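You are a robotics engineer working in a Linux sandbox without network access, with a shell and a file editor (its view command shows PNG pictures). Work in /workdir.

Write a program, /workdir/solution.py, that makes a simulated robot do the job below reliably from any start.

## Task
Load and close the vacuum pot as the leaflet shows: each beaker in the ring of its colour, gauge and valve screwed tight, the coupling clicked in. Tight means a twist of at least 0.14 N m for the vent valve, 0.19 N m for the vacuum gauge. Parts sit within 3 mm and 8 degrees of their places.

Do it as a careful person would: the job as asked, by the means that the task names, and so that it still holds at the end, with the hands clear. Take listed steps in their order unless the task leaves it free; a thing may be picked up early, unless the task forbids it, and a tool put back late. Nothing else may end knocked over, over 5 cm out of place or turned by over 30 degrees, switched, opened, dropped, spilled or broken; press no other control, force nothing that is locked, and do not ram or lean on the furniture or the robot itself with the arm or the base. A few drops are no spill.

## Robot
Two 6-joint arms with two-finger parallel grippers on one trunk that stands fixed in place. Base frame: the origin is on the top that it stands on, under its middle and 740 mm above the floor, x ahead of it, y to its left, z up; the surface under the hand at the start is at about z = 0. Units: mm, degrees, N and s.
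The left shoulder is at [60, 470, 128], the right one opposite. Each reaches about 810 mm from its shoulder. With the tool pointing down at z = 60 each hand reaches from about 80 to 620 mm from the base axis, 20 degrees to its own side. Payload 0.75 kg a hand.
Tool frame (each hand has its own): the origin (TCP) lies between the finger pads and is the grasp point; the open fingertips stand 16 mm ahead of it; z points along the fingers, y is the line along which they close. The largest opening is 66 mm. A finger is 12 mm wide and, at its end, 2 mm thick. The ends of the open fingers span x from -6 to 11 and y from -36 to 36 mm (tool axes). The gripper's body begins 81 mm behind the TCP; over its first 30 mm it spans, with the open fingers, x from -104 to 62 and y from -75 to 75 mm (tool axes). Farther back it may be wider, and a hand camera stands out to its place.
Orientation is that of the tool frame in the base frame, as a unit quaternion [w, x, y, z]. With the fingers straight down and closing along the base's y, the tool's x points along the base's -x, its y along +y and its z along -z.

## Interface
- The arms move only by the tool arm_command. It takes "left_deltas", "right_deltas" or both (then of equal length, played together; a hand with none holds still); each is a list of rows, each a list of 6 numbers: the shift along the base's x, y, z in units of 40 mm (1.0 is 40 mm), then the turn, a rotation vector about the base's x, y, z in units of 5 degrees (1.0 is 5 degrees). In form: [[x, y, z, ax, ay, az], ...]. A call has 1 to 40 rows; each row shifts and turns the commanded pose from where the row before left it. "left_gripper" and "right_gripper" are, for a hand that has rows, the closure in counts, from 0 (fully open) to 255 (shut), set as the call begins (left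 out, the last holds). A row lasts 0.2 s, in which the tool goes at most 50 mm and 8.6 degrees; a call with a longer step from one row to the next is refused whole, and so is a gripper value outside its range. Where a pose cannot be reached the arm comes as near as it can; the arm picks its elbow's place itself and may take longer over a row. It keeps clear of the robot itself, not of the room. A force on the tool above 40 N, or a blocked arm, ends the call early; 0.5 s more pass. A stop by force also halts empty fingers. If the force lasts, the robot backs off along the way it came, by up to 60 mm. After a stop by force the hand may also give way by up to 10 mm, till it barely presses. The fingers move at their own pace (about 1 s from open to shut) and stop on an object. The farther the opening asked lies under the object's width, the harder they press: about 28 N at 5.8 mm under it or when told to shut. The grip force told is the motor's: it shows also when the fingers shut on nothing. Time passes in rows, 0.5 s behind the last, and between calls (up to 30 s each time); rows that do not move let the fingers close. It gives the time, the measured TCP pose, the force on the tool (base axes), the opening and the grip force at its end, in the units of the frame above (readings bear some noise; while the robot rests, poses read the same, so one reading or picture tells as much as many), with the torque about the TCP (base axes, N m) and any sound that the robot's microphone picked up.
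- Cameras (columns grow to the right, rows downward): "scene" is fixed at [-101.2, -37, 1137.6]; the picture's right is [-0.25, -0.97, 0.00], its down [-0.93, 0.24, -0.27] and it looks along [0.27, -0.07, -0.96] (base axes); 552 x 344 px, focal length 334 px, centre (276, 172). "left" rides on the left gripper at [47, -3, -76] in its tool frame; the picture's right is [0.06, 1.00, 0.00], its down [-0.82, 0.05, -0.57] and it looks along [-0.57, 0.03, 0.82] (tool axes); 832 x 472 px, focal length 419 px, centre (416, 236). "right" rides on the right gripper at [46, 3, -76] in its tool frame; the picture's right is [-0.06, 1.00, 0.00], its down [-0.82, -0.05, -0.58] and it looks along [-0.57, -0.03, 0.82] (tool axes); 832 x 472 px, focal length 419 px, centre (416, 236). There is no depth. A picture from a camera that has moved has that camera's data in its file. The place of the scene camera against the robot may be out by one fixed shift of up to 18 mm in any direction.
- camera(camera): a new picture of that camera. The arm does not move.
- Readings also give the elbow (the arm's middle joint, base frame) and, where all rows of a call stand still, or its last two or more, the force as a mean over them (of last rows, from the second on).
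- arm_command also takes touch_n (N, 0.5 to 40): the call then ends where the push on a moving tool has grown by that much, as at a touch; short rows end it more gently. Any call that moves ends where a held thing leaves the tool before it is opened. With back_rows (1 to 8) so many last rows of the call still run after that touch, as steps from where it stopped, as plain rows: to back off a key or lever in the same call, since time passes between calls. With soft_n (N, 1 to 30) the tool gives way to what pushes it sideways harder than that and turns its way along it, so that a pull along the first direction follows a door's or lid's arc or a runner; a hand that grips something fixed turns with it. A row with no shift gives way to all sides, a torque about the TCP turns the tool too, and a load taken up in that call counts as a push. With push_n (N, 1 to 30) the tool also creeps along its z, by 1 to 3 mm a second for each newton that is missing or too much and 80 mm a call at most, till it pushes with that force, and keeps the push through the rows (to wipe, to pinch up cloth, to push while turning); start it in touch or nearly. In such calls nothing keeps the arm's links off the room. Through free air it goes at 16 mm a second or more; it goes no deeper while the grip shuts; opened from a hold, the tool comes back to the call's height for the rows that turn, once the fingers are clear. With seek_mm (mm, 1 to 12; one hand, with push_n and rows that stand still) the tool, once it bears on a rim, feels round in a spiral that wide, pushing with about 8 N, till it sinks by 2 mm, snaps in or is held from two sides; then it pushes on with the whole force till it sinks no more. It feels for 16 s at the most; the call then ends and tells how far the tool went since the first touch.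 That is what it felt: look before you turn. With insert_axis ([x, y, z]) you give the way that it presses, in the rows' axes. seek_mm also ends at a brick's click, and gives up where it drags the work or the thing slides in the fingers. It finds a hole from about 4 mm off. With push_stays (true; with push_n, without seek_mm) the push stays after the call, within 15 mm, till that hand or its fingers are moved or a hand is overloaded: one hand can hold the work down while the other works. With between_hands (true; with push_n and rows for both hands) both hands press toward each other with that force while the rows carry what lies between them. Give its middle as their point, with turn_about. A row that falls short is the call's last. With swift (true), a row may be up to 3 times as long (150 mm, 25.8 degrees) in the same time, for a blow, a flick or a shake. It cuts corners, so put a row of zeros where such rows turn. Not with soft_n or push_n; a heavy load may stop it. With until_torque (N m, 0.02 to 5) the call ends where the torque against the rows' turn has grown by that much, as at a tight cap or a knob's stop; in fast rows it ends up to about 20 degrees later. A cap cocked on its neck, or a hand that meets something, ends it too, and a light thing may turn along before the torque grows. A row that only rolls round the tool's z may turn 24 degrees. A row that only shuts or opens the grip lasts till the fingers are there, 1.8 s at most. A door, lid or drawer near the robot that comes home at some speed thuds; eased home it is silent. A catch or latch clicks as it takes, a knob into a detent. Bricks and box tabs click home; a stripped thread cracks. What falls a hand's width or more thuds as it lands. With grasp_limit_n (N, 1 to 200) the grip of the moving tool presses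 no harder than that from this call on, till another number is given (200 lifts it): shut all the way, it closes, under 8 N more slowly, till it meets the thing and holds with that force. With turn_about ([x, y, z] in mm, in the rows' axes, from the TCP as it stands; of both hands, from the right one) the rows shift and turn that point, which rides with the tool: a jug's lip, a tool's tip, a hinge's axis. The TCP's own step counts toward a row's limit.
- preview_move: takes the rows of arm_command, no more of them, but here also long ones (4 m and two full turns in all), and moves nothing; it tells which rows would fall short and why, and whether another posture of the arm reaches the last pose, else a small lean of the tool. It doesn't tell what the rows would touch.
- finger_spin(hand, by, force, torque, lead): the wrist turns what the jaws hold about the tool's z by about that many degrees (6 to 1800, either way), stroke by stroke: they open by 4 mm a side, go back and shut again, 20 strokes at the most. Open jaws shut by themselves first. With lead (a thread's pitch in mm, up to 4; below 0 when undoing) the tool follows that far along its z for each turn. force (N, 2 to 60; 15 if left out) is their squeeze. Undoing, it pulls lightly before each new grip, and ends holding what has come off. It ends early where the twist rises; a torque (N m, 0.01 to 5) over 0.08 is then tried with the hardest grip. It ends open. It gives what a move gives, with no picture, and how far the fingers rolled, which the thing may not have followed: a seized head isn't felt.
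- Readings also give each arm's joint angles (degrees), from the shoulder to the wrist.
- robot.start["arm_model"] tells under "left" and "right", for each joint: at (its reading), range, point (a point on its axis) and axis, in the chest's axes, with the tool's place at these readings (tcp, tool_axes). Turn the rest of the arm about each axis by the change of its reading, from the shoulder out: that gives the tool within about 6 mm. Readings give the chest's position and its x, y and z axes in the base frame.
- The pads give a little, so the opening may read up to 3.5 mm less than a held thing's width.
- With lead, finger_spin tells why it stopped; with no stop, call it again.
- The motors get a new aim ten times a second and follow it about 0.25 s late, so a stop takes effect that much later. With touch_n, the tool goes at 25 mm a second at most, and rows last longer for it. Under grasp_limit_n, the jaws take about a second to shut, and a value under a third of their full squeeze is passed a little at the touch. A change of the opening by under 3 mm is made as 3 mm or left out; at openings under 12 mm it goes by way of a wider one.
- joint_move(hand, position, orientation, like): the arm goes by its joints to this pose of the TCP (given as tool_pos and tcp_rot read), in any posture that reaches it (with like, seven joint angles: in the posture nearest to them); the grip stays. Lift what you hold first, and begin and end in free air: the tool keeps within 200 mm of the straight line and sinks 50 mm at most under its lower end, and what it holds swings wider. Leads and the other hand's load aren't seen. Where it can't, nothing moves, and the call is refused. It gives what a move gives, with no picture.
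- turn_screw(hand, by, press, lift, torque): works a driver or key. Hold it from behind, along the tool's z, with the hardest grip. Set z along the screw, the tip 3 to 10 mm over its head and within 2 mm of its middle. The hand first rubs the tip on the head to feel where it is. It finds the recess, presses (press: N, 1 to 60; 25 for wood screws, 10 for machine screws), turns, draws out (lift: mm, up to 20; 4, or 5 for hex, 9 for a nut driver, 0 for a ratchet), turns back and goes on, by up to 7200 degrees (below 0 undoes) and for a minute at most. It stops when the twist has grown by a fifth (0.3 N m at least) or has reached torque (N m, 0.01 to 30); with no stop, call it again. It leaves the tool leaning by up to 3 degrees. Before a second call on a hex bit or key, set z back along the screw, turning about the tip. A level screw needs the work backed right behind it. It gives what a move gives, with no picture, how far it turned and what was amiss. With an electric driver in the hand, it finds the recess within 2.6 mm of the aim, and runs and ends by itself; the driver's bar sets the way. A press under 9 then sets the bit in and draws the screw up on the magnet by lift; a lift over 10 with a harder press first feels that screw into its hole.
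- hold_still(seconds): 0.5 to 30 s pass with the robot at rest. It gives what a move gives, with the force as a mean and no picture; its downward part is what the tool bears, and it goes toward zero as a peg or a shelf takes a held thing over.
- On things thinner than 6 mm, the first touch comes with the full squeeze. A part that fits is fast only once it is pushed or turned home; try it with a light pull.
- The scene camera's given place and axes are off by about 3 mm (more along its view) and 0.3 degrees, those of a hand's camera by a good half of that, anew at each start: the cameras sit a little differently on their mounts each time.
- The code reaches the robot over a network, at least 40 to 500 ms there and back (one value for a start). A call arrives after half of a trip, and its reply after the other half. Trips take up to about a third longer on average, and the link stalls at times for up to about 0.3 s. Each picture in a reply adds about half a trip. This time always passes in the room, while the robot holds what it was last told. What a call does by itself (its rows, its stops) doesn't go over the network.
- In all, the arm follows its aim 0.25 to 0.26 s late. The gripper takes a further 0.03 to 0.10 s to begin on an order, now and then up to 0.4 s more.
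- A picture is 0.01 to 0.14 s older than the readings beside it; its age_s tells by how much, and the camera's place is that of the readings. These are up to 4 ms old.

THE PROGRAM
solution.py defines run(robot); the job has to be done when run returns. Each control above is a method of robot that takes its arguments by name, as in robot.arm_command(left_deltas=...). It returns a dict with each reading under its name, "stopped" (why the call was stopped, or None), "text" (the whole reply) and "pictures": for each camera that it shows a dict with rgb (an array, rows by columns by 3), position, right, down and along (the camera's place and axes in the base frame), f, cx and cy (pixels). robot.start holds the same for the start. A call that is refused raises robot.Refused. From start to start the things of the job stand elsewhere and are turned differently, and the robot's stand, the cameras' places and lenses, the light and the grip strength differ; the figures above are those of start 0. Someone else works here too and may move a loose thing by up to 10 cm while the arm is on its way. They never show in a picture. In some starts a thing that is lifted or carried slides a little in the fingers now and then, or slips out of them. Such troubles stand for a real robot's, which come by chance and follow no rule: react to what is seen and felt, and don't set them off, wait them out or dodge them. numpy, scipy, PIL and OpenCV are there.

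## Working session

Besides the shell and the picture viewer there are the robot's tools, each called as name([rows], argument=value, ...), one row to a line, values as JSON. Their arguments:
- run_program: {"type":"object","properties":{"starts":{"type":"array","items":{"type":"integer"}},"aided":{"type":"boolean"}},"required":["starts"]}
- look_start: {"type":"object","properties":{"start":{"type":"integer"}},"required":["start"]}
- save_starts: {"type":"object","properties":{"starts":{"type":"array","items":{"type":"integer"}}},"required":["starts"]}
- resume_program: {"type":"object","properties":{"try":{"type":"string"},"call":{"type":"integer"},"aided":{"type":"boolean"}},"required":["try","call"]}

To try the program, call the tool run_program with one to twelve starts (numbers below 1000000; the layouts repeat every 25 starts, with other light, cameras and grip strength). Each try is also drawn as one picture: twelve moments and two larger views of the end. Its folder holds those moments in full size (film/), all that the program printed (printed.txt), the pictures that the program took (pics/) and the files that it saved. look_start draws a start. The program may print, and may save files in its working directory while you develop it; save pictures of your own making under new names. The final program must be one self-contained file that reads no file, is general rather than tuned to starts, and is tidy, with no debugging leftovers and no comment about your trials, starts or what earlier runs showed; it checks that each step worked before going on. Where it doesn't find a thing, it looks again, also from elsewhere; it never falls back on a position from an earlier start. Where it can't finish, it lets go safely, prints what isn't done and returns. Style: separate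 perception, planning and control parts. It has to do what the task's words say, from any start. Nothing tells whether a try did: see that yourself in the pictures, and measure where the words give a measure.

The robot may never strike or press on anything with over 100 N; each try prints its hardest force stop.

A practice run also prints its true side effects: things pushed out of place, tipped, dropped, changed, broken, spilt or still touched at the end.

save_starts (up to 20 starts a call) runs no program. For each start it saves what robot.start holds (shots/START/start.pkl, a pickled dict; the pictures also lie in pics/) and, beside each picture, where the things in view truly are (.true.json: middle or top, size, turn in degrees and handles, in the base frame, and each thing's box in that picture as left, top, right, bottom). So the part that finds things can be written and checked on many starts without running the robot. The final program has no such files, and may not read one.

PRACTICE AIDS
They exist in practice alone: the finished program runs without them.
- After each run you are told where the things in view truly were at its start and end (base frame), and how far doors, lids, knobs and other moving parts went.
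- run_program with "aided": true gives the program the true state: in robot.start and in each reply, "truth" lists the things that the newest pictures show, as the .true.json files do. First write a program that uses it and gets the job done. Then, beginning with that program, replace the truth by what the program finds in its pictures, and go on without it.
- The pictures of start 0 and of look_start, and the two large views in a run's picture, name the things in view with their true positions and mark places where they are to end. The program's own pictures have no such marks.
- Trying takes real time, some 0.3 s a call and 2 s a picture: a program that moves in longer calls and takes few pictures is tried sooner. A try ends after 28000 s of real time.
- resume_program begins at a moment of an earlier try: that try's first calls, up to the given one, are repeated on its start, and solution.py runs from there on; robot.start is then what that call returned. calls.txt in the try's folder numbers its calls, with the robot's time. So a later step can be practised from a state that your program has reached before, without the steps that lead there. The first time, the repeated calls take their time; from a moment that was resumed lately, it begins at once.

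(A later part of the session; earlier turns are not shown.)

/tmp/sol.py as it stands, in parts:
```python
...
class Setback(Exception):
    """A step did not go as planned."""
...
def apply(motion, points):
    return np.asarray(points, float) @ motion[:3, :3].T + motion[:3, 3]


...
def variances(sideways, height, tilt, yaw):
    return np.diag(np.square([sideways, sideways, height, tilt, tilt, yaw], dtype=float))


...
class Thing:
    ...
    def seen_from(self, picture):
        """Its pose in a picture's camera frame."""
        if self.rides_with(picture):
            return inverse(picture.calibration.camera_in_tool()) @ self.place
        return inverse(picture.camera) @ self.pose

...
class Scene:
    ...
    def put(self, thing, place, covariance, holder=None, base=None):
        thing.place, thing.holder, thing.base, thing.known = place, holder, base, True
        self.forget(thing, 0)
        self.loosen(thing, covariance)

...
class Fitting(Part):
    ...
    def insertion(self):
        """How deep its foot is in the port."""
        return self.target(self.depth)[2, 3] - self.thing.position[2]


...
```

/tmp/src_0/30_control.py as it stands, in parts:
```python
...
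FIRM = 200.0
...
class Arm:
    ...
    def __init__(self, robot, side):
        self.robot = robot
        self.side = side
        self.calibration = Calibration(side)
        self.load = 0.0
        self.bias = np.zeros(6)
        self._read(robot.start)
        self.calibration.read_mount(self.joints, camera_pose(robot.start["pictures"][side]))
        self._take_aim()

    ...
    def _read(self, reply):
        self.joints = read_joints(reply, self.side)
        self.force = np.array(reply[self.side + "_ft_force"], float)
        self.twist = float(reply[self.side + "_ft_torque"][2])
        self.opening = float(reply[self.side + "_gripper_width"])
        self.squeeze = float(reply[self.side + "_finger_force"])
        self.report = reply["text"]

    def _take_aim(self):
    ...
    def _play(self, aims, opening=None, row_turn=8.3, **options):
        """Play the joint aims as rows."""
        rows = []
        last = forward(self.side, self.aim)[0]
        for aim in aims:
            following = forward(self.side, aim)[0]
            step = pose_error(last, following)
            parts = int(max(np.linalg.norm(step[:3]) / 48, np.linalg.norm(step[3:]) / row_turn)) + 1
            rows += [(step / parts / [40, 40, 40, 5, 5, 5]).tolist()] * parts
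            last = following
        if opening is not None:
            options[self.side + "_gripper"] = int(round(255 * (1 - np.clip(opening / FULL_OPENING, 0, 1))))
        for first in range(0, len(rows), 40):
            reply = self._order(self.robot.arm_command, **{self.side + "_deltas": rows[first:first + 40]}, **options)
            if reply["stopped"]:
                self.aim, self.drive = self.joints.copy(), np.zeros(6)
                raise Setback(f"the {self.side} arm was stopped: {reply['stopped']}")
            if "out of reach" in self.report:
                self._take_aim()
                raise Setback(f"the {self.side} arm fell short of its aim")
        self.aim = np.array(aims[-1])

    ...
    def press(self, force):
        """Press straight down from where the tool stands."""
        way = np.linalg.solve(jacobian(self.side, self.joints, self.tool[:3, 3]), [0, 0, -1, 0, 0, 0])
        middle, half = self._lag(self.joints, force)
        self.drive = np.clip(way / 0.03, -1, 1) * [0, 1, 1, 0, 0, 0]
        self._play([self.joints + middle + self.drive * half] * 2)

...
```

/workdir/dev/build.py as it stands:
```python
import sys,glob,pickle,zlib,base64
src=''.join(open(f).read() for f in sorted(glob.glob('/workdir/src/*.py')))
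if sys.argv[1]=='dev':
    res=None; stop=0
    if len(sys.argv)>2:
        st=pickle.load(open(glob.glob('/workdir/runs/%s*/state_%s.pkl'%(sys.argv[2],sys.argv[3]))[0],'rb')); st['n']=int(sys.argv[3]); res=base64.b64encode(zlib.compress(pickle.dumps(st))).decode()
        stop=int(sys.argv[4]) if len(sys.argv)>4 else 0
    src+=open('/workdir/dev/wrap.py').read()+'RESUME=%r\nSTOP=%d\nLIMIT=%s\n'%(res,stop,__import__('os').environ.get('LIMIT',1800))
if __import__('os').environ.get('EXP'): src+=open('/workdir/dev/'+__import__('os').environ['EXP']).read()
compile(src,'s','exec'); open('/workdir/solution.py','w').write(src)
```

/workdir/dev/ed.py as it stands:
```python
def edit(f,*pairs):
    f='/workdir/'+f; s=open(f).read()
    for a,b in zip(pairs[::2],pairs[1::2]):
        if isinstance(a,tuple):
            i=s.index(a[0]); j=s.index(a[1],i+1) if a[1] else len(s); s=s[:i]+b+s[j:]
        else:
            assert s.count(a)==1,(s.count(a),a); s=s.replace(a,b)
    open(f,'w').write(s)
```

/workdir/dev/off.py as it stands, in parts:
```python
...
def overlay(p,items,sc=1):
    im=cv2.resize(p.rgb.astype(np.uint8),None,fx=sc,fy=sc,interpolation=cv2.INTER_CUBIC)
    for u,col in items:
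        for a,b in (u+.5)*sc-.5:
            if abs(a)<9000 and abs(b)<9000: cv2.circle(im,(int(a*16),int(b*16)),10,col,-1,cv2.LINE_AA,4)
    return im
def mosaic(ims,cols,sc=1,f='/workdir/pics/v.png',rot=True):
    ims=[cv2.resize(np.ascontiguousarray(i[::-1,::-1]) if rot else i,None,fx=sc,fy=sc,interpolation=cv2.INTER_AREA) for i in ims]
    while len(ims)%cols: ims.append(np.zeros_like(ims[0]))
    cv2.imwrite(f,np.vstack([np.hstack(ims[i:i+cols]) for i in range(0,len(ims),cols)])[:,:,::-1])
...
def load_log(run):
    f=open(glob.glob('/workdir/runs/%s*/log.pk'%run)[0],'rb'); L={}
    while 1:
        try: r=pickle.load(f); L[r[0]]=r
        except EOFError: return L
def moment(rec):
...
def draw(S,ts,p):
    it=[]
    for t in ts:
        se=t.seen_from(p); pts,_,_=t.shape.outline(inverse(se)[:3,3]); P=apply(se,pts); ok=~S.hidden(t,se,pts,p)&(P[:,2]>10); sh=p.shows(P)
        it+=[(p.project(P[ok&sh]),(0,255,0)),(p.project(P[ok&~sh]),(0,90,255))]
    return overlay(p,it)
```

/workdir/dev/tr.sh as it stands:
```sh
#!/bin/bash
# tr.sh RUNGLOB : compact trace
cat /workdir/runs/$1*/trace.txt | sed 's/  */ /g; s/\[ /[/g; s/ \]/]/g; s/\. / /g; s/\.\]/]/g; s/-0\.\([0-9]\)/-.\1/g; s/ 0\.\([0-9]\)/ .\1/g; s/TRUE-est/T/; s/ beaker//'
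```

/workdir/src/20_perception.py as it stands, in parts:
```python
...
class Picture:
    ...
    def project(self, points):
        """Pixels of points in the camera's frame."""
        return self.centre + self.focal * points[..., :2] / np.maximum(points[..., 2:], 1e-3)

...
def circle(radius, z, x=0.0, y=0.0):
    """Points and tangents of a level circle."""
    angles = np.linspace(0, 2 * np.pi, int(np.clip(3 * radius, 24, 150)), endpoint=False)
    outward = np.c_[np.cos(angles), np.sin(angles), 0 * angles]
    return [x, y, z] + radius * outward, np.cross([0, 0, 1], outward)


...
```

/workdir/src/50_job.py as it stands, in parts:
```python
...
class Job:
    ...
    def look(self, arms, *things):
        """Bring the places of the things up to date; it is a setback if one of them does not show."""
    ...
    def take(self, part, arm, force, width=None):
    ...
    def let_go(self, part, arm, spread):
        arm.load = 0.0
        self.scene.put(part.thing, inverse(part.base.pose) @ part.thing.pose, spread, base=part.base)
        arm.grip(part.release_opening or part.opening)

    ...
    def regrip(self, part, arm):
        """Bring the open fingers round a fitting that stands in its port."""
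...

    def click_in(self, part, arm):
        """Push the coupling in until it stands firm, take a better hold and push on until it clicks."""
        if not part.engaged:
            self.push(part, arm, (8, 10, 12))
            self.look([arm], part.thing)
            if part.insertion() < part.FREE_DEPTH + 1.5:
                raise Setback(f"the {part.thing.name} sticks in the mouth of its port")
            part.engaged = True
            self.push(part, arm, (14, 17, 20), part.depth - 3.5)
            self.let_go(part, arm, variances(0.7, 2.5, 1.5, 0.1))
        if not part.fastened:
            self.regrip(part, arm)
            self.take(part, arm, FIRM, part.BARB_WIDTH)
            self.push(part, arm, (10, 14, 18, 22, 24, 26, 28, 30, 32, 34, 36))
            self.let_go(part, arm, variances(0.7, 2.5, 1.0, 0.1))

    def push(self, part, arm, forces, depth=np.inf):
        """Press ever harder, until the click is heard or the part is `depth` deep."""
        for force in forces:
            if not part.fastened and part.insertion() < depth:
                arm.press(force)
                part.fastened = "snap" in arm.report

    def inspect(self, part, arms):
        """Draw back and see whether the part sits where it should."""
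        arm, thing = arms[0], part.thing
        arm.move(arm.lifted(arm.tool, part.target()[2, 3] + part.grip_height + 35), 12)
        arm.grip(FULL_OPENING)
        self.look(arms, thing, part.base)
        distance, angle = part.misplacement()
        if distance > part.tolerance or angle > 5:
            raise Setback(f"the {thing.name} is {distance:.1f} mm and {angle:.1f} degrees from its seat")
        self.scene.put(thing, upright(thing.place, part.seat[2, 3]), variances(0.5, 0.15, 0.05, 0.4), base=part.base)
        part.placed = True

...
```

```bash
cd /workdir; dev/tr.sh 043_start117 | awk '$1>=378 && $1<=800' | grep -E "obs (lid|pot)|^[0-9]+ [0-9]+ [A-Z]|roll \[[-0-9][0-9][0-9][0-9]" | cut -c1-130 | awk '/obs pot/ && (n++%3) {next} {print}' | head -150
```

```text
378 581 obs pot r #377 sup .82 n150 s4 [195.9 -5.1 -.1] tilt .0 T [5 -8.9 .1] y-0 t0 z0
378 581 PLACED sealing ring .8 .0
378 581 CHECKPOINT 378 fit lid
382 592 PICK lid real 1208 
388 600 obs lid l #388 sup .85 n313 s1 [205 314.2 8.1] tilt .0 T [5 -9.2 -.1] y0 t0 z8
392 603 obs lid l #392 sup .76 n300 s1 [205 314.1 8.1] tilt .0 T [5 -9.1 -.1] y0 t0 z8
396 609 obs lid l #396 sup .79 n262 s1 [205.1 313.8 8.1] tilt .0 T [4.9 -8.8 -.1] y0 t0 z8
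399 616 CHECKPOINT 399 set_down lid
399 616 SET_DOWN lid real 1231 
399 616 LINE_UP lid real 1231 (30.0, -74.01462642620652)
405 625 obs lid H l #403 sup .80 n210 s0 [195.8 -4.3 102.7] tilt .1 T [5.2 -8.7 -.2] y-0 t0 z102
405 625 obs lid H r #405 sup .57 n537 s7 [195.9 -4.2 102.5] tilt .1 T [5.1 -8.8 -0] y0 t0 z102
405 625 obs pot r #405 sup .73 n175 s2 [196.4 -5 -.1] tilt .0 T [4.6 -9 .1] y-0 t0 z0
409 630 obs lid H l #408 sup .76 n211 s0 [196.8 -4 98.5] tilt .1 T [5.3 -9 -0] y-0 t0 z98
409 630 obs lid H r #409 sup .66 n537 s17 [197 -3.9 98.5] tilt .1 T [5.1 -9.1 -0] y-0 t0 z98
413 633 obs lid H l #412 sup .80 n210 s1 [197.5 -5 98.1] tilt .3 T [5.6 -9 -.6] y-0 t0 z98
413 633 obs lid H r #413 sup .55 n537 s8 [197.6 -4.9 98.1] tilt .3 T [5.5 -9.1 -.6] y-0 t0 z98
413 633 obs pot l #412 NONE [196.7 -4.9 -.1] tilt .0 T [4.3 -9.1 .1] y-0 t0 z0
413 633 LINE_UP lid real 1260 (17.0, -74.01462642620652)
417 637 obs lid H l #416 sup .77 n210 s1 [197.8 -3.6 84.1] tilt .2 T [5.3 -8.5 -.6] y-0 t0 z84
417 637 obs lid H r #417 sup .58 n539 s2 [197.8 -3.6 84.1] tilt .2 T [5.3 -8.4 -.6] y-0 t0 z84
417 637 obs pot r #417 sup .72 n165 s4 [196.9 -4.4 -.1] tilt .0 T [4.1 -9.6 .1] y-0 t0 z0
421 640 obs lid H l #420 sup .76 n211 s0 [197.2 -3.9 84.4] tilt .3 T [4.8 -8.2 .1] y-0 t0 z84
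421 640 obs lid H r #421 sup .61 n539 s1 [197.2 -3.9 84.4] tilt .2 T [4.8 -8.2 .1] y-0 t0 z84
425 645 obs lid H l #424 sup .77 n210 s0 [196.6 -5.1 75.1] tilt .4 T [5.5 -9 -.6] y-0 t0 z75
425 645 obs lid H r #425 sup .60 n541 s3 [196.6 -5.1 75.1] tilt .4 T [5.5 -9 -.6] y-0 t0 z75
432 655 INSPECT lid real 1291 
436 658 obs lid l #435 sup .77 n296 s6 [196.1 -5 68] tilt .1 T [5 -9.1 -0] y-0 t0 z68
436 658 obs lid r #436 sup .70 n541 s16 [196.2 -5.2 67.8] tilt .1 T [4.8 -8.8 .2] y-0 t0 z68
436 658 obs pot l #435 NONE [196.7 -4.7 -.1] tilt .0 T [4.3 -9.2 .1] y-0 t0 z0
436 658 PLACED lid .6 .1
436 658 CHECKPOINT 436 fit vacuum gauge
438 666 PICK vacuum gauge real 1301 
456 692 CHECKPOINT 456 insert vacuum gauge
456 692 INSERT vacuum gauge real 1326 
456 692 LINE_UP vacuum gauge real 1326 (10.0, 178.34635129936277, 7.0, array([0., 0., 0]))
460 703 obs lid r #460 sup .81 n243 s2 [196.1 -4.7 68] tilt .0 T [4.9 -9.3 0] y-0 t0 z68
463 708 obs lid r #463 sup .83 n247 s2 [196.1 -4.7 68] tilt .0 T [4.9 -9.3 -0] y-0 t0 z68
463 708 obs pot r #463 sup .56 n55 s1 [196.4 -5 -.1] tilt .0 T [4.6 -9 .1] y-0 t0 z0
470 717 obs lid r #470 sup .85 n248 s1 [195.9 -4.7 68.1] tilt .0 T [5.1 -9.3 -.1] y-0 t0 z68
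495 747 CHECKPOINT 495 screw_in vacuum gauge
495 747 SCREW_IN vacuum gauge real 1401 
502 762 roll [-319.8] r [194.6 -4.2 143.6] h-125 f[2 8 3] tw-.06 w57.1
513 782 roll [-319.7] r [194.5 -5.9 138.7] h-125 f[1 2 0] tw0.01 w57.1
524 802 roll [-319.6] r [194.5 -5.9 136] h-125 f[3 7 2] tw-.01 w56.6
544 832 roll [-319.6] r [194 -6.8 136.4] h-125 f[1 4 -1] tw-.01 w57.1
579 876 INSPECT vacuum gauge real 1594 
582 879 obs lid r #582 sup .82 n278 s26 [195.2 -6.4 68.2] tilt .0 T [5.8 -8.6 -.2] y0 t0 z68
582 879 PLACED vacuum gauge 1.9 .0
582 879 CHECKPOINT 582 fit vent valve
582 879 PICK vent valve real 1600 
603 913 CHECKPOINT 603 insert vent valve
603 913 INSERT vent valve real 1632 
603 913 LINE_UP vent valve real 1632 (10.0, 177.82702829059892, 7.0, array([0., 0., 0]))
607 924 obs lid r #607 sup .84 n240 s-0 [195.3 -6.3 68.2] tilt .0 T [5.6 -8.7 -.2] y0 t0 z68
607 924 obs pot r #607 sup .70 n102 s1 [195.6 -5.3 -.1] tilt .0 T [5.4 -8.7 .1] y0 t0 z0
610 930 obs lid r #610 sup .79 n128 s5 [195.3 -6.2 68.2] tilt .0 T [5.7 -8.8 -.2] y0 t0 z68
615 937 obs lid r #615 sup .74 n149 s2 [195.4 -6.3 68.2] tilt .0 T [5.6 -8.7 -.2] y0 t0 z68
631 956 CHECKPOINT 631 screw_in vent valve
631 956 SCREW_IN vent valve real 1693 
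638 971 roll [-319.8] r [197.3 55 145.7] h-124 f[-2 -11 -5] tw0.06 w36.2
647 989 roll [-319.9] r [196.5 56.1 145.6] h-123 f[2 10 4] tw-.05 w35.7
664 1017 roll [-319.6] r [196.5 53.9 144.4] h-123 f[-3 -13 -7] tw0.02 w36.4
674 1035 roll [-319.9] r [196.7 52.6 143.5] h-123 f[1 2 1] tw-.01 w35.9
723 1092 INSPECT vent valve real 1891 
726 1095 obs lid r #726 sup .67 n239 s5 [195 -6.6 68.1] tilt .0 T [6 -9.4 -.1] y-1 t0 z68
726 1095 obs pot r #726 sup .48 n321 s6 [195.2 -5.3 -.1] tilt .0 T [5.8 -8.7 .1] y0 t0 z0
726 1095 PLACED vent valve .2 .0
726 1095 CHECKPOINT 726 fit hose coupling
726 1095 PICK hose coupling real 1895 
747 1131 CHECKPOINT 747 insert hose coupling
747 1131 INSERT hose coupling real 1924 
747 1131 LINE_UP hose coupling real 1924 (14.0, 81.82541822701613, 7.0, array([0., 0., 0]))
751 1139 obs lid r #751 sup .74 n222 s0 [194.9 -6.4 68.1] tilt .0 T [6.1 -9.6 -.1] y-0 t0 z68
754 1145 obs lid r #754 sup .63 n204 s1 [195.2 -6.5 68.1] tilt .0 T [5.8 -9.5 -.1] y-0 t0 z68
771 1164 CHECKPOINT 771 click_in hose coupling
771 1164 CLICK_IN hose coupling real 1981 
796 1200 INSPECT hose coupling real 2041 
799 1204 obs lid r #799 NONE [195.3 -6.6 68.1] tilt .0 T [5.7 -9.4 -.1] y-0 t0 z68
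799 1204 obs pot r #799 sup .49 n357 s3 [195.4 -4.8 -.1] tilt .0 T [5.6 -9.2 .1] y-0 t0 z0
799 1204 SETBACK the hose coupling is 4.1 mm and 1.7 degrees from its seat
799 1204 RECOVER hose coupling real 2046 
799 1204 INSPECT hose coupling real 2046 
```

```bash
cd /workdir; cat > /tmp/v.py <<'EOF'
exec(open('/workdir/dev/off.py').read())
L=load_log('043_start117')
S,T,p=moment(L[405]); S2,T2,p2=moment(L[417])
t=T['lid']; se=t.seen_from(p)
it=[(p.project(apply(se,circle(r,z)[0][::2])),c) for r,z,c in ((76,0,(255,0,0)),)]
a=overlay(p,it); b=overlay(p2,[])
mosaic([a,b],1,1.4)
EOF
python /tmp/v.py
```

```text
(no output)
```

View /workdir/pics/v.png

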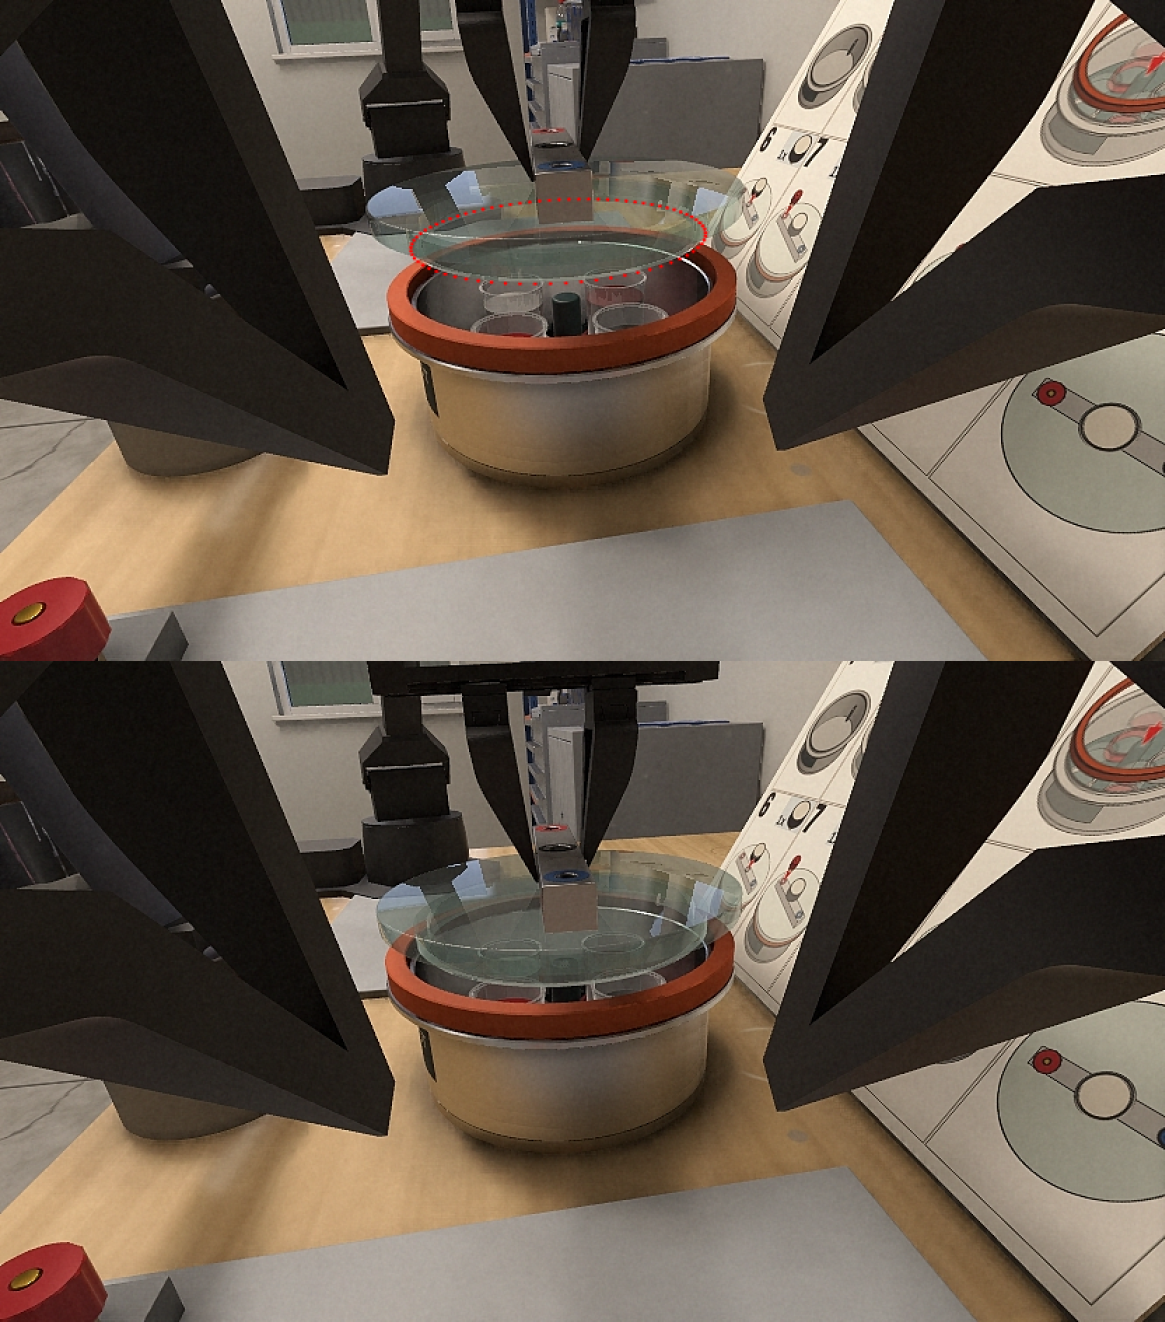

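```bash
cd /workdir; cat > /tmp/e.py <<'EOF'
exec(open('/workdir/dev/ed.py').read())
edit('src/30_control.py',
'''        self.load = 0.0
        self.bias''','''        self.load = 0.0
        self.clicks = 0
        self.bias''',
'''        self.squeeze = float(reply[self.side + "_finger_force"])
        self.report = reply["text"]
''','''        self.clicks += "snap" in reply["text"]
''',
'if "out of reach" in self.report:','if "out of reach" in reply["text"]:')
edit('src/50_job.py',
('    def click_in(self','    def inspect'),
'''    def click_in(self, part, arm):
        """Push the coupling in until it stands firm, take a better hold and push on until it clicks."""
        clicks = arm.clicks

        def push(forces, depth=np.inf):
            for force in forces:
                if arm.clicks == clicks and part.insertion() < depth:
                    arm.press(force)

        if not part.engaged:
            push((8, 10, 12))
            self.look([arm], part.thing)
            if part.insertion() < part.FREE_DEPTH + 1.5:
                raise Setback(f"the {part.thing.name} sticks in the mouth of its port")
            part.engaged = True
            push((14, 17, 20), part.depth - 3.5)
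            self.let_go(part, arm, variances(0.7, 1.0, 1.5, 0.1))
        if arm.clicks == clicks:
            self.regrip(part, arm)
            self.take(part, arm, FIRM, part.BARB_WIDTH)
            push((10, 14, 18, 22, 24, 26, 28, 30, 32, 34, 36))
            self.let_go(part, arm, variances(0.7, 1.5, 1.0, 0.1))
        if arm.clicks == clicks:
            raise Setback(f"the {part.thing.name} does not click")
        part.fastened = True
        self.scene.put(part.thing, part.seat, variances(0.7, 0.4, 1.0, 0.1), base=part.base)

''')
EOF
python /tmp/e.py; grep -n "squeeze\|\.report\|\.force" src/*.py; LIMIT=1800 python dev/build.py dev; free -m
```

```text
src/30_control.py:64:        self.force = np.array(reply[self.side + "_ft_force"], float)
               total        used        free      shared  buff/cache   available
Mem:            3984         344        3420          13         441        3640
Swap:              0           0           0
```

run_program(starts=[118,119,120,121], aided=true)

```text
start 118: the program ran to its end; ended at 1319 s after 1329 calls; force stops 0; side effects: none; picture: runs/044_start118/film.png
truly, at the start (base frame, mm): vacuum pot middle [186.0, -18.0, 37.0], turned -94.0 degrees; beaker carrier middle [73.0, 187.0, 37.0], turned -90.0 degrees; red resin beaker middle [236.0, -311.0, 34.0], turned -90.0 degrees; red resin beaker middle [236.0, -239.0, 34.0], turned -90.0 degrees; grey resin beaker middle [164.0, -239.0, 34.0], turned -90.0 degrees; white resin beaker middle [164.0, -311.0, 34.0], turned -90.0 degrees; sealing ring middle [200.0, -275.0, 14.0], turned -90.0 degrees; acrylic lid middle [211.0, 305.0, 30.0], turned -90.0 degrees; vacuum gauge middle [35.0, -265.0, 36.0], turned -90.0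 degrees; vent valve middle [35.0, -190.0, 36.0], turned -90.0 degrees; hose coupling middle [35.0, -340.0, 37.0], turned -90.0 degrees; beaker board middle [150.0, -275.0, 13.0], turned -90.0 degrees; vacuum lid board middle [151.0, 255.0, 4.0], turned -90.0 degrees; vacuum pot leaflet middle [438.0, -17.0, 133.0], turned -91.0 degrees
truly, at the end (base frame, mm): vacuum pot middle [186.0, -18.0, 37.0], turned -94.0 degrees; beaker carrier middle [187.0, -18.0, 37.0], turned -94.0 degrees; red resin beaker middle [221.0, 12.0, 38.0], turned -86.0 degrees; red resin beaker middle [156.0, -47.0, 38.0], turned -103.0 degrees; grey resin beaker middle [217.0, -50.0, 38.0], turned -27.0 degrees; white resin beaker middle [160.0, 15.0, 38.0], turned -18.0 degrees; sealing ring middle [186.0, -17.0, 75.0], turned -82.0 degrees; acrylic lid middle [186.0, -19.0, 90.0], turned -94.0 degrees; vacuum gauge middle [186.0, -19.0, 123.0], turned -23.0 degrees; vent valve middle [191.0, 41.0, 123.0], turned -28.0 degrees; hose coupling middle [181.0, -79.0, 124.0], turned -102.0 degrees; beaker board middle [150.0, -275.0, 13.0], turned -90.0 degrees; vacuum lid board middle [151.0, 255.0, 4.0], turned -90.0 degrees; vacuum pot leaflet middle [438.0, -17.0, 133.0], turned -91.0 degrees
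Setback: the carrier is not where it was.
Setback: the red beaker is caught 11.5 mm and 1.4 degrees from its seat.
Setback: the red beaker is caught 9.1 mm and 0.7 degrees from its seat.
Setback: the vent valve does not enter its port.
Setback: the thread of the vent valve does not take.
The vacuum pot is loaded and closed.

start 119: the program ran to its end; ended at 366 s after 332 calls; force stops 0; side effects: vp pot is still touched; vp carrier is still touched; picture: runs/044_start119/film.png
truly, at the start (base frame, mm): vacuum pot middle [190.0, -31.0, 37.0], turned -92.0 degrees; beaker carrier middle [68.0, 184.0, 37.0], turned -91.0 degrees; red resin beaker middle [236.0, -311.0, 34.0], turned -90.0 degrees; red resin beaker middle [236.0, -239.0, 34.0], turned -90.0 degrees; grey resin beaker middle [164.0, -239.0, 34.0], turned -90.0 degrees; white resin beaker middle [164.0, -311.0, 34.0], turned -90.0 degrees; sealing ring middle [200.0, -275.0, 14.0], turned -90.0 degrees; acrylic lid middle [207.0, 301.0, 30.0], turned -91.0 degrees; vacuum gauge middle [35.0, -265.0, 36.0], turned -90.0 degrees; vent valve middle [35.0, -190.0, 36.0], turned -90.0 degrees; hose coupling middle [35.0, -340.0, 37.0], turned -90.0 degrees; beaker board middle [150.0, -275.0, 13.0], turned -90.0 degrees; vacuum pot leaflet middle [429.0, -40.0, 133.0], turned -92.0 degrees; vacuum lid board middle [147.0, 251.0, 4.0], turned -91.0 degrees
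truly, at the end (base frame, mm): vacuum pot middle [190.0, -32.0, 37.0], turned -92.0 degrees; beaker carrier middle [187.0, -34.0, 60.0], turned -99.0 degrees; red resin beaker middle [236.0, -239.0, 34.0], turned -90.0 degrees; grey resin beaker middle [164.0, -239.0, 34.0], turned -90.0 degrees; white resin beaker middle [164.0, -311.0, 34.0], turned -90.0 degrees; sealing ring middle [200.0, -275.0, 14.0], turned -90.0 degrees; acrylic lid middle [207.0, 301.0, 30.0], turned -91.0 degrees; vacuum gauge middle [35.0, -265.0, 36.0], turned -90.0 degrees; vent valve middle [35.0, -190.0, 36.0], turned -90.0 degrees; hose coupling middle [35.0, -340.0, 37.0], turned -90.0 degrees; beaker board middle [150.0, -275.0, 13.0], turned -90.0 degrees; vacuum pot leaflet middle [429.0, -40.0, 133.0], turned -92.0 degrees; vacuum lid board middle [147.0, 251.0, 4.0], turned -91.0 degrees
Setback: the carrier is not where it was.
Setback: the carrier is caught 22.0 mm and 15.9 degrees from its seat.
Setback: the carrier is not where it was.
    return cv2.remap(image, pixels.astype(np.float32), None, cv2.INTER_LINEAR)
           ~~~~~~~~~^^^^^^^^^^^^^^^^^^^^^^^^^^^^^^^^^^^^^^^^^^^^^^^^^^^^^^^^^^
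cv2.error: OpenCV(4.12.0) /io/opencv/modules/imgproc/src/imgwarp.cpp:1703: error: (-215:Assertion failed) !_map1.empty() in function 'remap'

start 120: the program ran to its end; ended at 1428 s after 989 calls; force stops 0; side effects: none; picture: runs/044_start120/film.png
truly, at the start (base frame, mm): vacuum pot middle [216.0, -26.0, 37.0], turned -86.0 degrees; beaker carrier middle [80.0, 175.0, 37.0], turned -87.0 degrees; red resin beaker middle [236.0, -311.0, 34.0], turned -90.0 degrees; red resin beaker middle [236.0, -239.0, 34.0], turned -90.0 degrees; grey resin beaker middle [164.0, -239.0, 34.0], turned -90.0 degrees; white resin beaker middle [164.0, -311.0, 34.0], turned -90.0 degrees; sealing ring middle [200.0, -275.0, 14.0], turned -90.0 degrees; acrylic lid middle [212.0, 300.0, 30.0], turned -87.0 degrees; vacuum gauge middle [35.0, -265.0, 36.0], turned -90.0 degrees; vent valve middle [35.0, -190.0, 36.0], turned -90.0 degrees; hose coupling middle [35.0, -340.0, 37.0], turned -90.0 degrees; beaker board middle [150.0, -275.0, 13.0], turned -90.0 degrees; vacuum lid board middle [155.0, 247.0, 4.0], turned -87.0 degrees
truly, at the end (base frame, mm): vacuum pot middle [215.0, -26.0, 37.0], turned -86.0 degrees; beaker carrier middle [215.0, -25.0, 37.0], turned -86.0 degrees; red resin beaker middle [244.0, 8.0, 38.0], turned -82.0 degrees; red resin beaker middle [187.0, -57.0, 38.0], turned -93.0 degrees; grey resin beaker middle [248.0, -53.0, 38.0], turned -16.0 degrees; white resin beaker middle [183.0, 3.0, 38.0], turned -7.0 degrees; sealing ring middle [216.0, -26.0, 75.0], turned -83.0 degrees; acrylic lid middle [215.0, -27.0, 90.0], turned -87.0 degrees; vacuum gauge middle [215.0, -27.0, 123.0], turned 8.0 degrees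; vent valve middle [213.0, 33.0, 128.0], turned 156.0 degrees; hose coupling middle [37.0, -343.0, 37.0], turned -90.0 degrees; vacuum lid board middle [155.0, 247.0, 4.0], turned -87.0 degrees; beaker board middle [152.0, -277.0, 13.0], turned -90.0 degrees; vacuum pot leaflet middle [440.0, -20.0, 133.0], turned -90.0 degrees
Setback: the right arm was stopped: stopped in row 7 (right hand): the held thing left the tool; the commanded pose is now the measured one.
Setback: the left arm was stopped: stopped in row 5 (left hand): the held thing left the tool; the commanded pose is now the measured one.
Setback: the lid is not where it was.
Setback: the vacuum gauge is not where it was.
Setback: the thread of the vent valve does not take.
Setback: the right arm was stopped: stopped in row 12 (right hand): the held thing left the tool; the commanded pose is now the measured one.
Setback: the right arm cannot reach [216.  34. 245.].
Setback: the right arm cannot reach [216.  34. 245.].
Setback: the right arm cannot reach [216.  34. 245.].
Setback: the right arm cannot reach [216.  34. 245.].
Setback: the right arm cannot reach [216.  34. 245.].
Setback: the right arm cannot reach [216.  34. 245.].
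Giving up: the vent valve could not be fitted. Not done: vent valve, hose coupling

start 121: the program ran to its end; ended at 1088 s after 963 calls; force stops 0; side effects: none; picture: runs/044_start121/film.png
truly, at the start (base frame, mm): vacuum pot middle [183.0, -20.0, 37.0], turned -92.0 degrees; beaker carrier middle [67.0, 179.0, 37.0], turned -90.0 degrees; red resin beaker middle [236.0, -311.0, 34.0], turned -90.0 degrees; red resin beaker middle [236.0, -239.0, 34.0], turned -90.0 degrees; grey resin beaker middle [164.0, -239.0, 34.0], turned -90.0 degrees; white resin beaker middle [164.0, -311.0, 34.0], turned -90.0 degrees; sealing ring middle [200.0, -275.0, 14.0], turned -90.0 degrees; acrylic lid middle [205.0, 296.0, 30.0], turned -90.0 degrees; vacuum gauge middle [35.0, -265.0, 36.0], turned -90.0 degrees; vent valve middle [35.0, -190.0, 36.0], turned -90.0 degrees; hose coupling middle [35.0, -340.0, 37.0], turned -90.0 degrees; beaker board middle [150.0, -275.0, 13.0], turned -90.0 degrees; vacuum lid board middle [145.0, 247.0, 4.0], turned -90.0 degrees
truly, at the end (base frame, mm): vacuum pot middle [183.0, -20.0, 37.0], turned -92.0 degrees; beaker carrier middle [184.0, -21.0, 37.0], turned -92.0 degrees; red resin beaker middle [152.0, -49.0, 38.0], turned -90.0 degrees; red resin beaker middle [216.0, 7.0, 38.0], turned -100.0 degrees; grey resin beaker middle [214.0, -52.0, 38.0], turned -24.0 degrees; white resin beaker middle [156.0, 11.0, 38.0], turned 50.0 degrees; sealing ring middle [184.0, -20.0, 75.0], turned -86.0 degrees; acrylic lid middle [183.0, -21.0, 90.0], turned -93.0 degrees; vacuum gauge middle [183.0, -21.0, 123.0], turned -3.0 degrees; vent valve middle [186.0, 39.0, 123.0], turned -14.0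 degrees; hose coupling middle [180.0, -81.0, 124.0], turned -97.0 degrees; beaker board middle [150.0, -276.0, 13.0], turned -90.0 degrees; vacuum lid board middle [145.0, 247.0, 4.0], turned -90.0 degrees; vacuum pot leaflet middle [442.0, 36.0, 133.0], turned -84.0 degrees
Setback: the white beaker is not where it was.
Setback: the hose coupling sticks in the mouth of its port.
Setback: the hose coupling sticks in the mouth of its port.
Setback: the hose coupling sticks in the mouth of its port.
The vacuum pot is loaded and closed.
```

```bash
cd /workdir; for s in 118 119 120 121; do tail -1 runs/044_start$s/trace.txt; done; dev/tr.sh 044_start119 | grep -v "found" | awk '$1>=50' | cut -c1-150 | awk 'NR<=75'
```

```text
1329 1319 END real 1421 cpu 67
332 366 END real 338 cpu 41
989 1428 END real 1326 cpu 62
963 1088 END real 1107 cpu 55
50 78 move r [202.9 -334.1 178.1] h135 f[6 8 2] tw-.08 w65.9 e [-.2 .6 -.8]
53 82 move r [223.8 -250.2 216.8] h-170 f[-5 -8 -6] tw-.04 w65.9 e [0.9 .7 .5]
56 90 move r [230.4 -328.9 250.3] h30 f[2 3 -6] tw0.04 w65.9 e [0.4 1.1 .3]
56 90 CHECKPOINT 56 fit carrier
57 106 grip [66] r [229.1 -344.1 252.6] h30 f[-1 -1 0] tw0.02 w65.9
58 110 move r [170.3 -256.9 194.3] h86 f[7 6 6] tw0.08 w65.9 e [1.2 1.3 -.7]
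59 111 move r [169.6 -256.6 144.3] h86 f[1 -2 7] tw0.14 w65.9 e [0.5 1.6 -.7]
59 111 PICK carrier real 95 
60 112 grip [66] l [231.6 325.2 254.5] h-35 f[2 -0 5] tw0.03 w65.9
61 115 move l [63.4 179 194.1] h-95 f[-0 10 -4] tw0.02 w65.9 e [-.3 .9 -.9]
62 116 move l [64.3 177.1 153.7] h-95 f[-1 -1 6] tw-.04 w65.9 e [0.5 -1 -.2]
64 117 obs carrier l #64 sup .94 n499 s5 [63.7 178.4 7.9] tilt .0 T [4.3 5.6 .1] y-0 t0 z8
66 119 move l [64.8 179.9 98.5] h-95 f[1 -2 6] tw0.01 w65.9 e [1.1 1.4 -.4]
68 120 obs carrier l #68 sup .87 n506 s1 [63.9 178.4 7.9] tilt .0 T [4.1 5.6 .1] y-0 t0 z8
69 122 grip [40] l [65.3 179.9 98.2] h-95 f[-1 -4 -0] tw0.00 w40.2
70 122 settle l [64.7 178 98.2] h-95 f[0 -2 1] tw0.02 w40.2 e [0.8 -.4 -.7 -.4 -0 -.1]
71 124 move l [63.9 177.5 53.9] h-95 f[1 -3 6] tw-.01 w40.2 e [0 -.9 -0]
73 125 obs carrier l #73 sup .85 n374 s2 [63.9 178.3 7.9] tilt .0 T [4 5.7 .1] y-0 t0 z8
76 128 settle l [63.7 178 53.9] h-95 f[2 -0 -2] tw0.04 w40.2 e [-.3 -.3 0 -.1 -.2 -.1]
77 130 grip [0 200] l [63.2 178.1 53.9] h-95 f[0 -1 1] tw-.01 w14.8
78 132 move l [63.1 178.9 82.4] h-95 f[2 -0 -9] tw0.01 w14.8 e [-.1 .8 -1.5]
78 132 CHECKPOINT 78 set_down carrier
78 132 SET_DOWN carrier real 109 
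78 132 LINE_UP carrier real 109 (80.0, -76.27547772465664)
79 133 move l [63.1 179.5 140.6] h-95 f[-0 -1 -8] tw0.07 w14.8 e [-0 .6 -1.4]
80 138 move l [183.3 -38.5 143.1] h-96 f[-7 22 -7] tw0.03 w14.8 e [-0 -.2 1]
84 139 obs carrier H l #82 sup .89 n215 s2 [183.7 -38.2 97.5] tilt .3 T [5.3 7.3 .5] y0 t0 z98
84 139 obs carrier H r #84 sup .81 n674 s7 [184.1 -38.2 97.5] tilt .2 T [4.8 7.2 .5] y0 t0 z98
84 139 obs pot l #82 NONE [184.3 -38.1 -0] tilt .1 T [5.6 7.1 0] y0 t0 z0
84 139 obs pot r #84 sup .77 n303 s30 [184.3 -38.1 -0] tilt .1 T [5.6 7.1 0] y0 t0 z0
84 139 obs pot l #82 NONE [184.3 -38.1 -0] tilt .1 T [5.6 7.1 0] y0 t0 z0
84 139 obs pot r #84 sup .78 n302 s21 [184.2 -35.9 -.1] tilt .1 T [5.7 4.9 .1] y0 t0 z0
85 141 move l [184.9 -37.4 133.9] h-96 f[6 -22 3] tw0.02 w14.8 e [0.8 -.4 -.5]
88 142 obs carrier H l #87 sup .90 n216 s1 [185.4 -35.7 87.5] tilt .4 T [5.6 6 0] y0 t0 z87
88 142 obs carrier H r #88 sup .83 n674 s3 [185.5 -35.8 87.6] tilt .3 T [5.6 6 -.1] y0 t0 z87
88 142 obs pot l #87 NONE [184.3 -35.8 -.1] tilt .1 T [5.7 4.8 .1] y0 t0 z0
88 142 obs pot r #88 sup .61 n291 s7 [184.6 -35.9 -.1] tilt .0 T [5.4 4.9 .1] y2 t0 z0
93 148 settle l [184.7 -37.4 134.2] h-98 f[-3 13 -8] tw0.00 w14.8 e [0.2 -.2 -.1 .2 -.1 -0]
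96 148 obs carrier H l #95 sup .90 n216 s1 [185.2 -36.6 88.2] tilt .3 T [5.8 6.7 .3] y-0 t0 z88
96 148 obs carrier H r #96 sup .84 n672 s6 [185.3 -36.5 88.4] tilt .2 T [5.7 6.6 .1] y-0 t0 z88
96 148 obs pot l #95 NONE [184.7 -36 -.1] tilt .0 T [5.3 5.1 .1] y2 t0 z0
96 148 obs pot r #96 sup .64 n290 s3 [184.7 -35.9 -.1] tilt .0 T [5.3 4.9 .1] y3 t0 z0
96 148 LINE_UP carrier real 127 (44.0, -76.27547772465664)
97 151 move l [184.2 -38.3 102.1] h-99 f[1 -4 5] tw-.02 w14.8 e [-.3 -1.4 4]
100 152 obs carrier H l #99 sup .87 n216 s2 [184.8 -37.7 55.9] tilt .4 T [5.3 6.4 -.9] y1 t0 z55
100 152 obs carrier H r #100 sup .91 n607 s3 [184.8 -37.6 56] tilt .4 T [5.2 6.4 -1] y1 t0 z55
100 152 obs pot l #99 sup .83 n115 s14 [184.8 -37.6 -.1] tilt .0 T [5.2 6.6 .1] y3 t0 z0
100 152 obs pot r #100 sup .78 n343 s11 [184.6 -37.4 -.1] tilt .1 T [5.3 6.4 .1] y3 t0 z0
106 158 settle l [184.2 -38.4 98.5] h-99 f[3 -8 -3] tw-.01 w14.8 e [-.3 0 .4 -.1 -.1 -.1]
109 159 obs carrier H l #108 sup .89 n216 s0 [185.1 -38.9 52.7] tilt .4 T [4.9 6.7 -.7] y1 t0 z52
109 159 obs carrier H r #109 sup .90 n604 s1 [185.1 -38.9 52.7] tilt .4 T [5 6.7 -.7] y1 t0 z52
109 159 obs pot l #108 sup .93 n108 s4 [184.8 -37.8 -.1] tilt .1 T [5.1 6.8 .1] y3 t0 z0
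109 159 obs pot r #109 sup .67 n344 s8 [185 -37.7 -.1] tilt .1 T [5 6.8 .1] y3 t0 z0
110 161 settle l [184.4 -38.3 98.6] h-99 f[1 -1 -2] tw0.03 w14.8 e [-.3 .5 .4 -.1 -.2 -.1]
113 162 obs carrier H l #112 sup .87 n216 s0 [184.8 -37.2 53.4] tilt .1 T [5.2 6.2 .6] y1 t0 z54
113 162 obs carrier H r #113 sup .88 n605 s0 [184.8 -37.2 53.4] tilt .1 T [5.3 6.2 .6] y1 t0 z54
113 162 obs pot l #112 sup .93 n110 s2 [184.9 -37.7 -0] tilt .1 T [5.1 6.8 0] y3 t0 z0
113 162 obs pot r #113 sup .68 n344 s6 [184.9 -37.7 -.1] tilt .1 T [5 6.7 .1] y3 t0 z0
114 165 move l [180.1 -44.9 74.1] h-100 f[-3 -5 17] tw-.03 w17.2 e [-4.9 -5.7 15.9]
117 166 obs carrier H l #116 NONE [181.2 -47.2 29.2] tilt 2.7 T [6.5 7.7 -23.2] y4 t14 z6
117 166 obs carrier H r #117 NONE [181.2 -47.2 29.2] tilt 2.7 T [6.5 7.7 -23.2] y4 t14 z6
117 166 obs carrier H l #116 NONE [181.2 -47.2 29.2] tilt 2.7 T [6.5 7.7 -23.2] y4 t14 z6
117 166 obs carrier H r #117 NONE [181.2 -47.2 29.2] tilt 2.7 T [6.5 7.7 -23.2] y4 t14 z6
117 166 obs carrier H l #116 NONE [181.2 -47.2 29.2] tilt 2.7 T [6.5 7.7 -23.2] y4 t14 z6
117 166 obs carrier H r #117 sup .71 n411 s36 [181.2 -47.2 29.2] tilt 2.7 T [6.5 7.7 -23.2] y4 t14 z6
117 166 SETBACK the carrier is not where it was
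117 166 RECOVER carrier real 149 
121 172 back_off [12] l [181.1 -48.8 89.9] h-100 f[5 -17 -2] tw-.02 w14.8
122 172 grip [66] r [170.6 -256.2 144.9] h86 f[-4 -3 0] tw0.02 w65.9
123 174 move r [170.6 -257.2 144.3] h86 f[4 4 -1] tw-.14 w65.9 e [0.7 .4 -.6]
123 174 CHECKPOINT 123 set_down carrier
123 174 SET_DOWN carrier real 154 
123 174 LINE_UP carrier real 154 (80.0, -76.17542847512907)
124 176 move l [183.9 -38.4 136.4] h-99 f[-6 22 -7] tw0.07 w14.8 e [-.9 .3 2.2]
128 178 obs carrier H l #126 NONE [184.8 -38.7 90.6] tilt .4 T [5.3 9.3 -23.6] y3 t18 z67
```

```bash
cd /workdir; cat > /tmp/v.py <<'EOF'
exec(open('/workdir/dev/off.py').read())
L=load_log('044_start119')
ims=[]
for n in (84,88,108,109):
    S,T,p=moment(L[n]); ims.append(draw(S,[T['pot']],p))
mosaic(ims,2,0.9)
EOF
python /tmp/v.py
```

```text
(no output)
```

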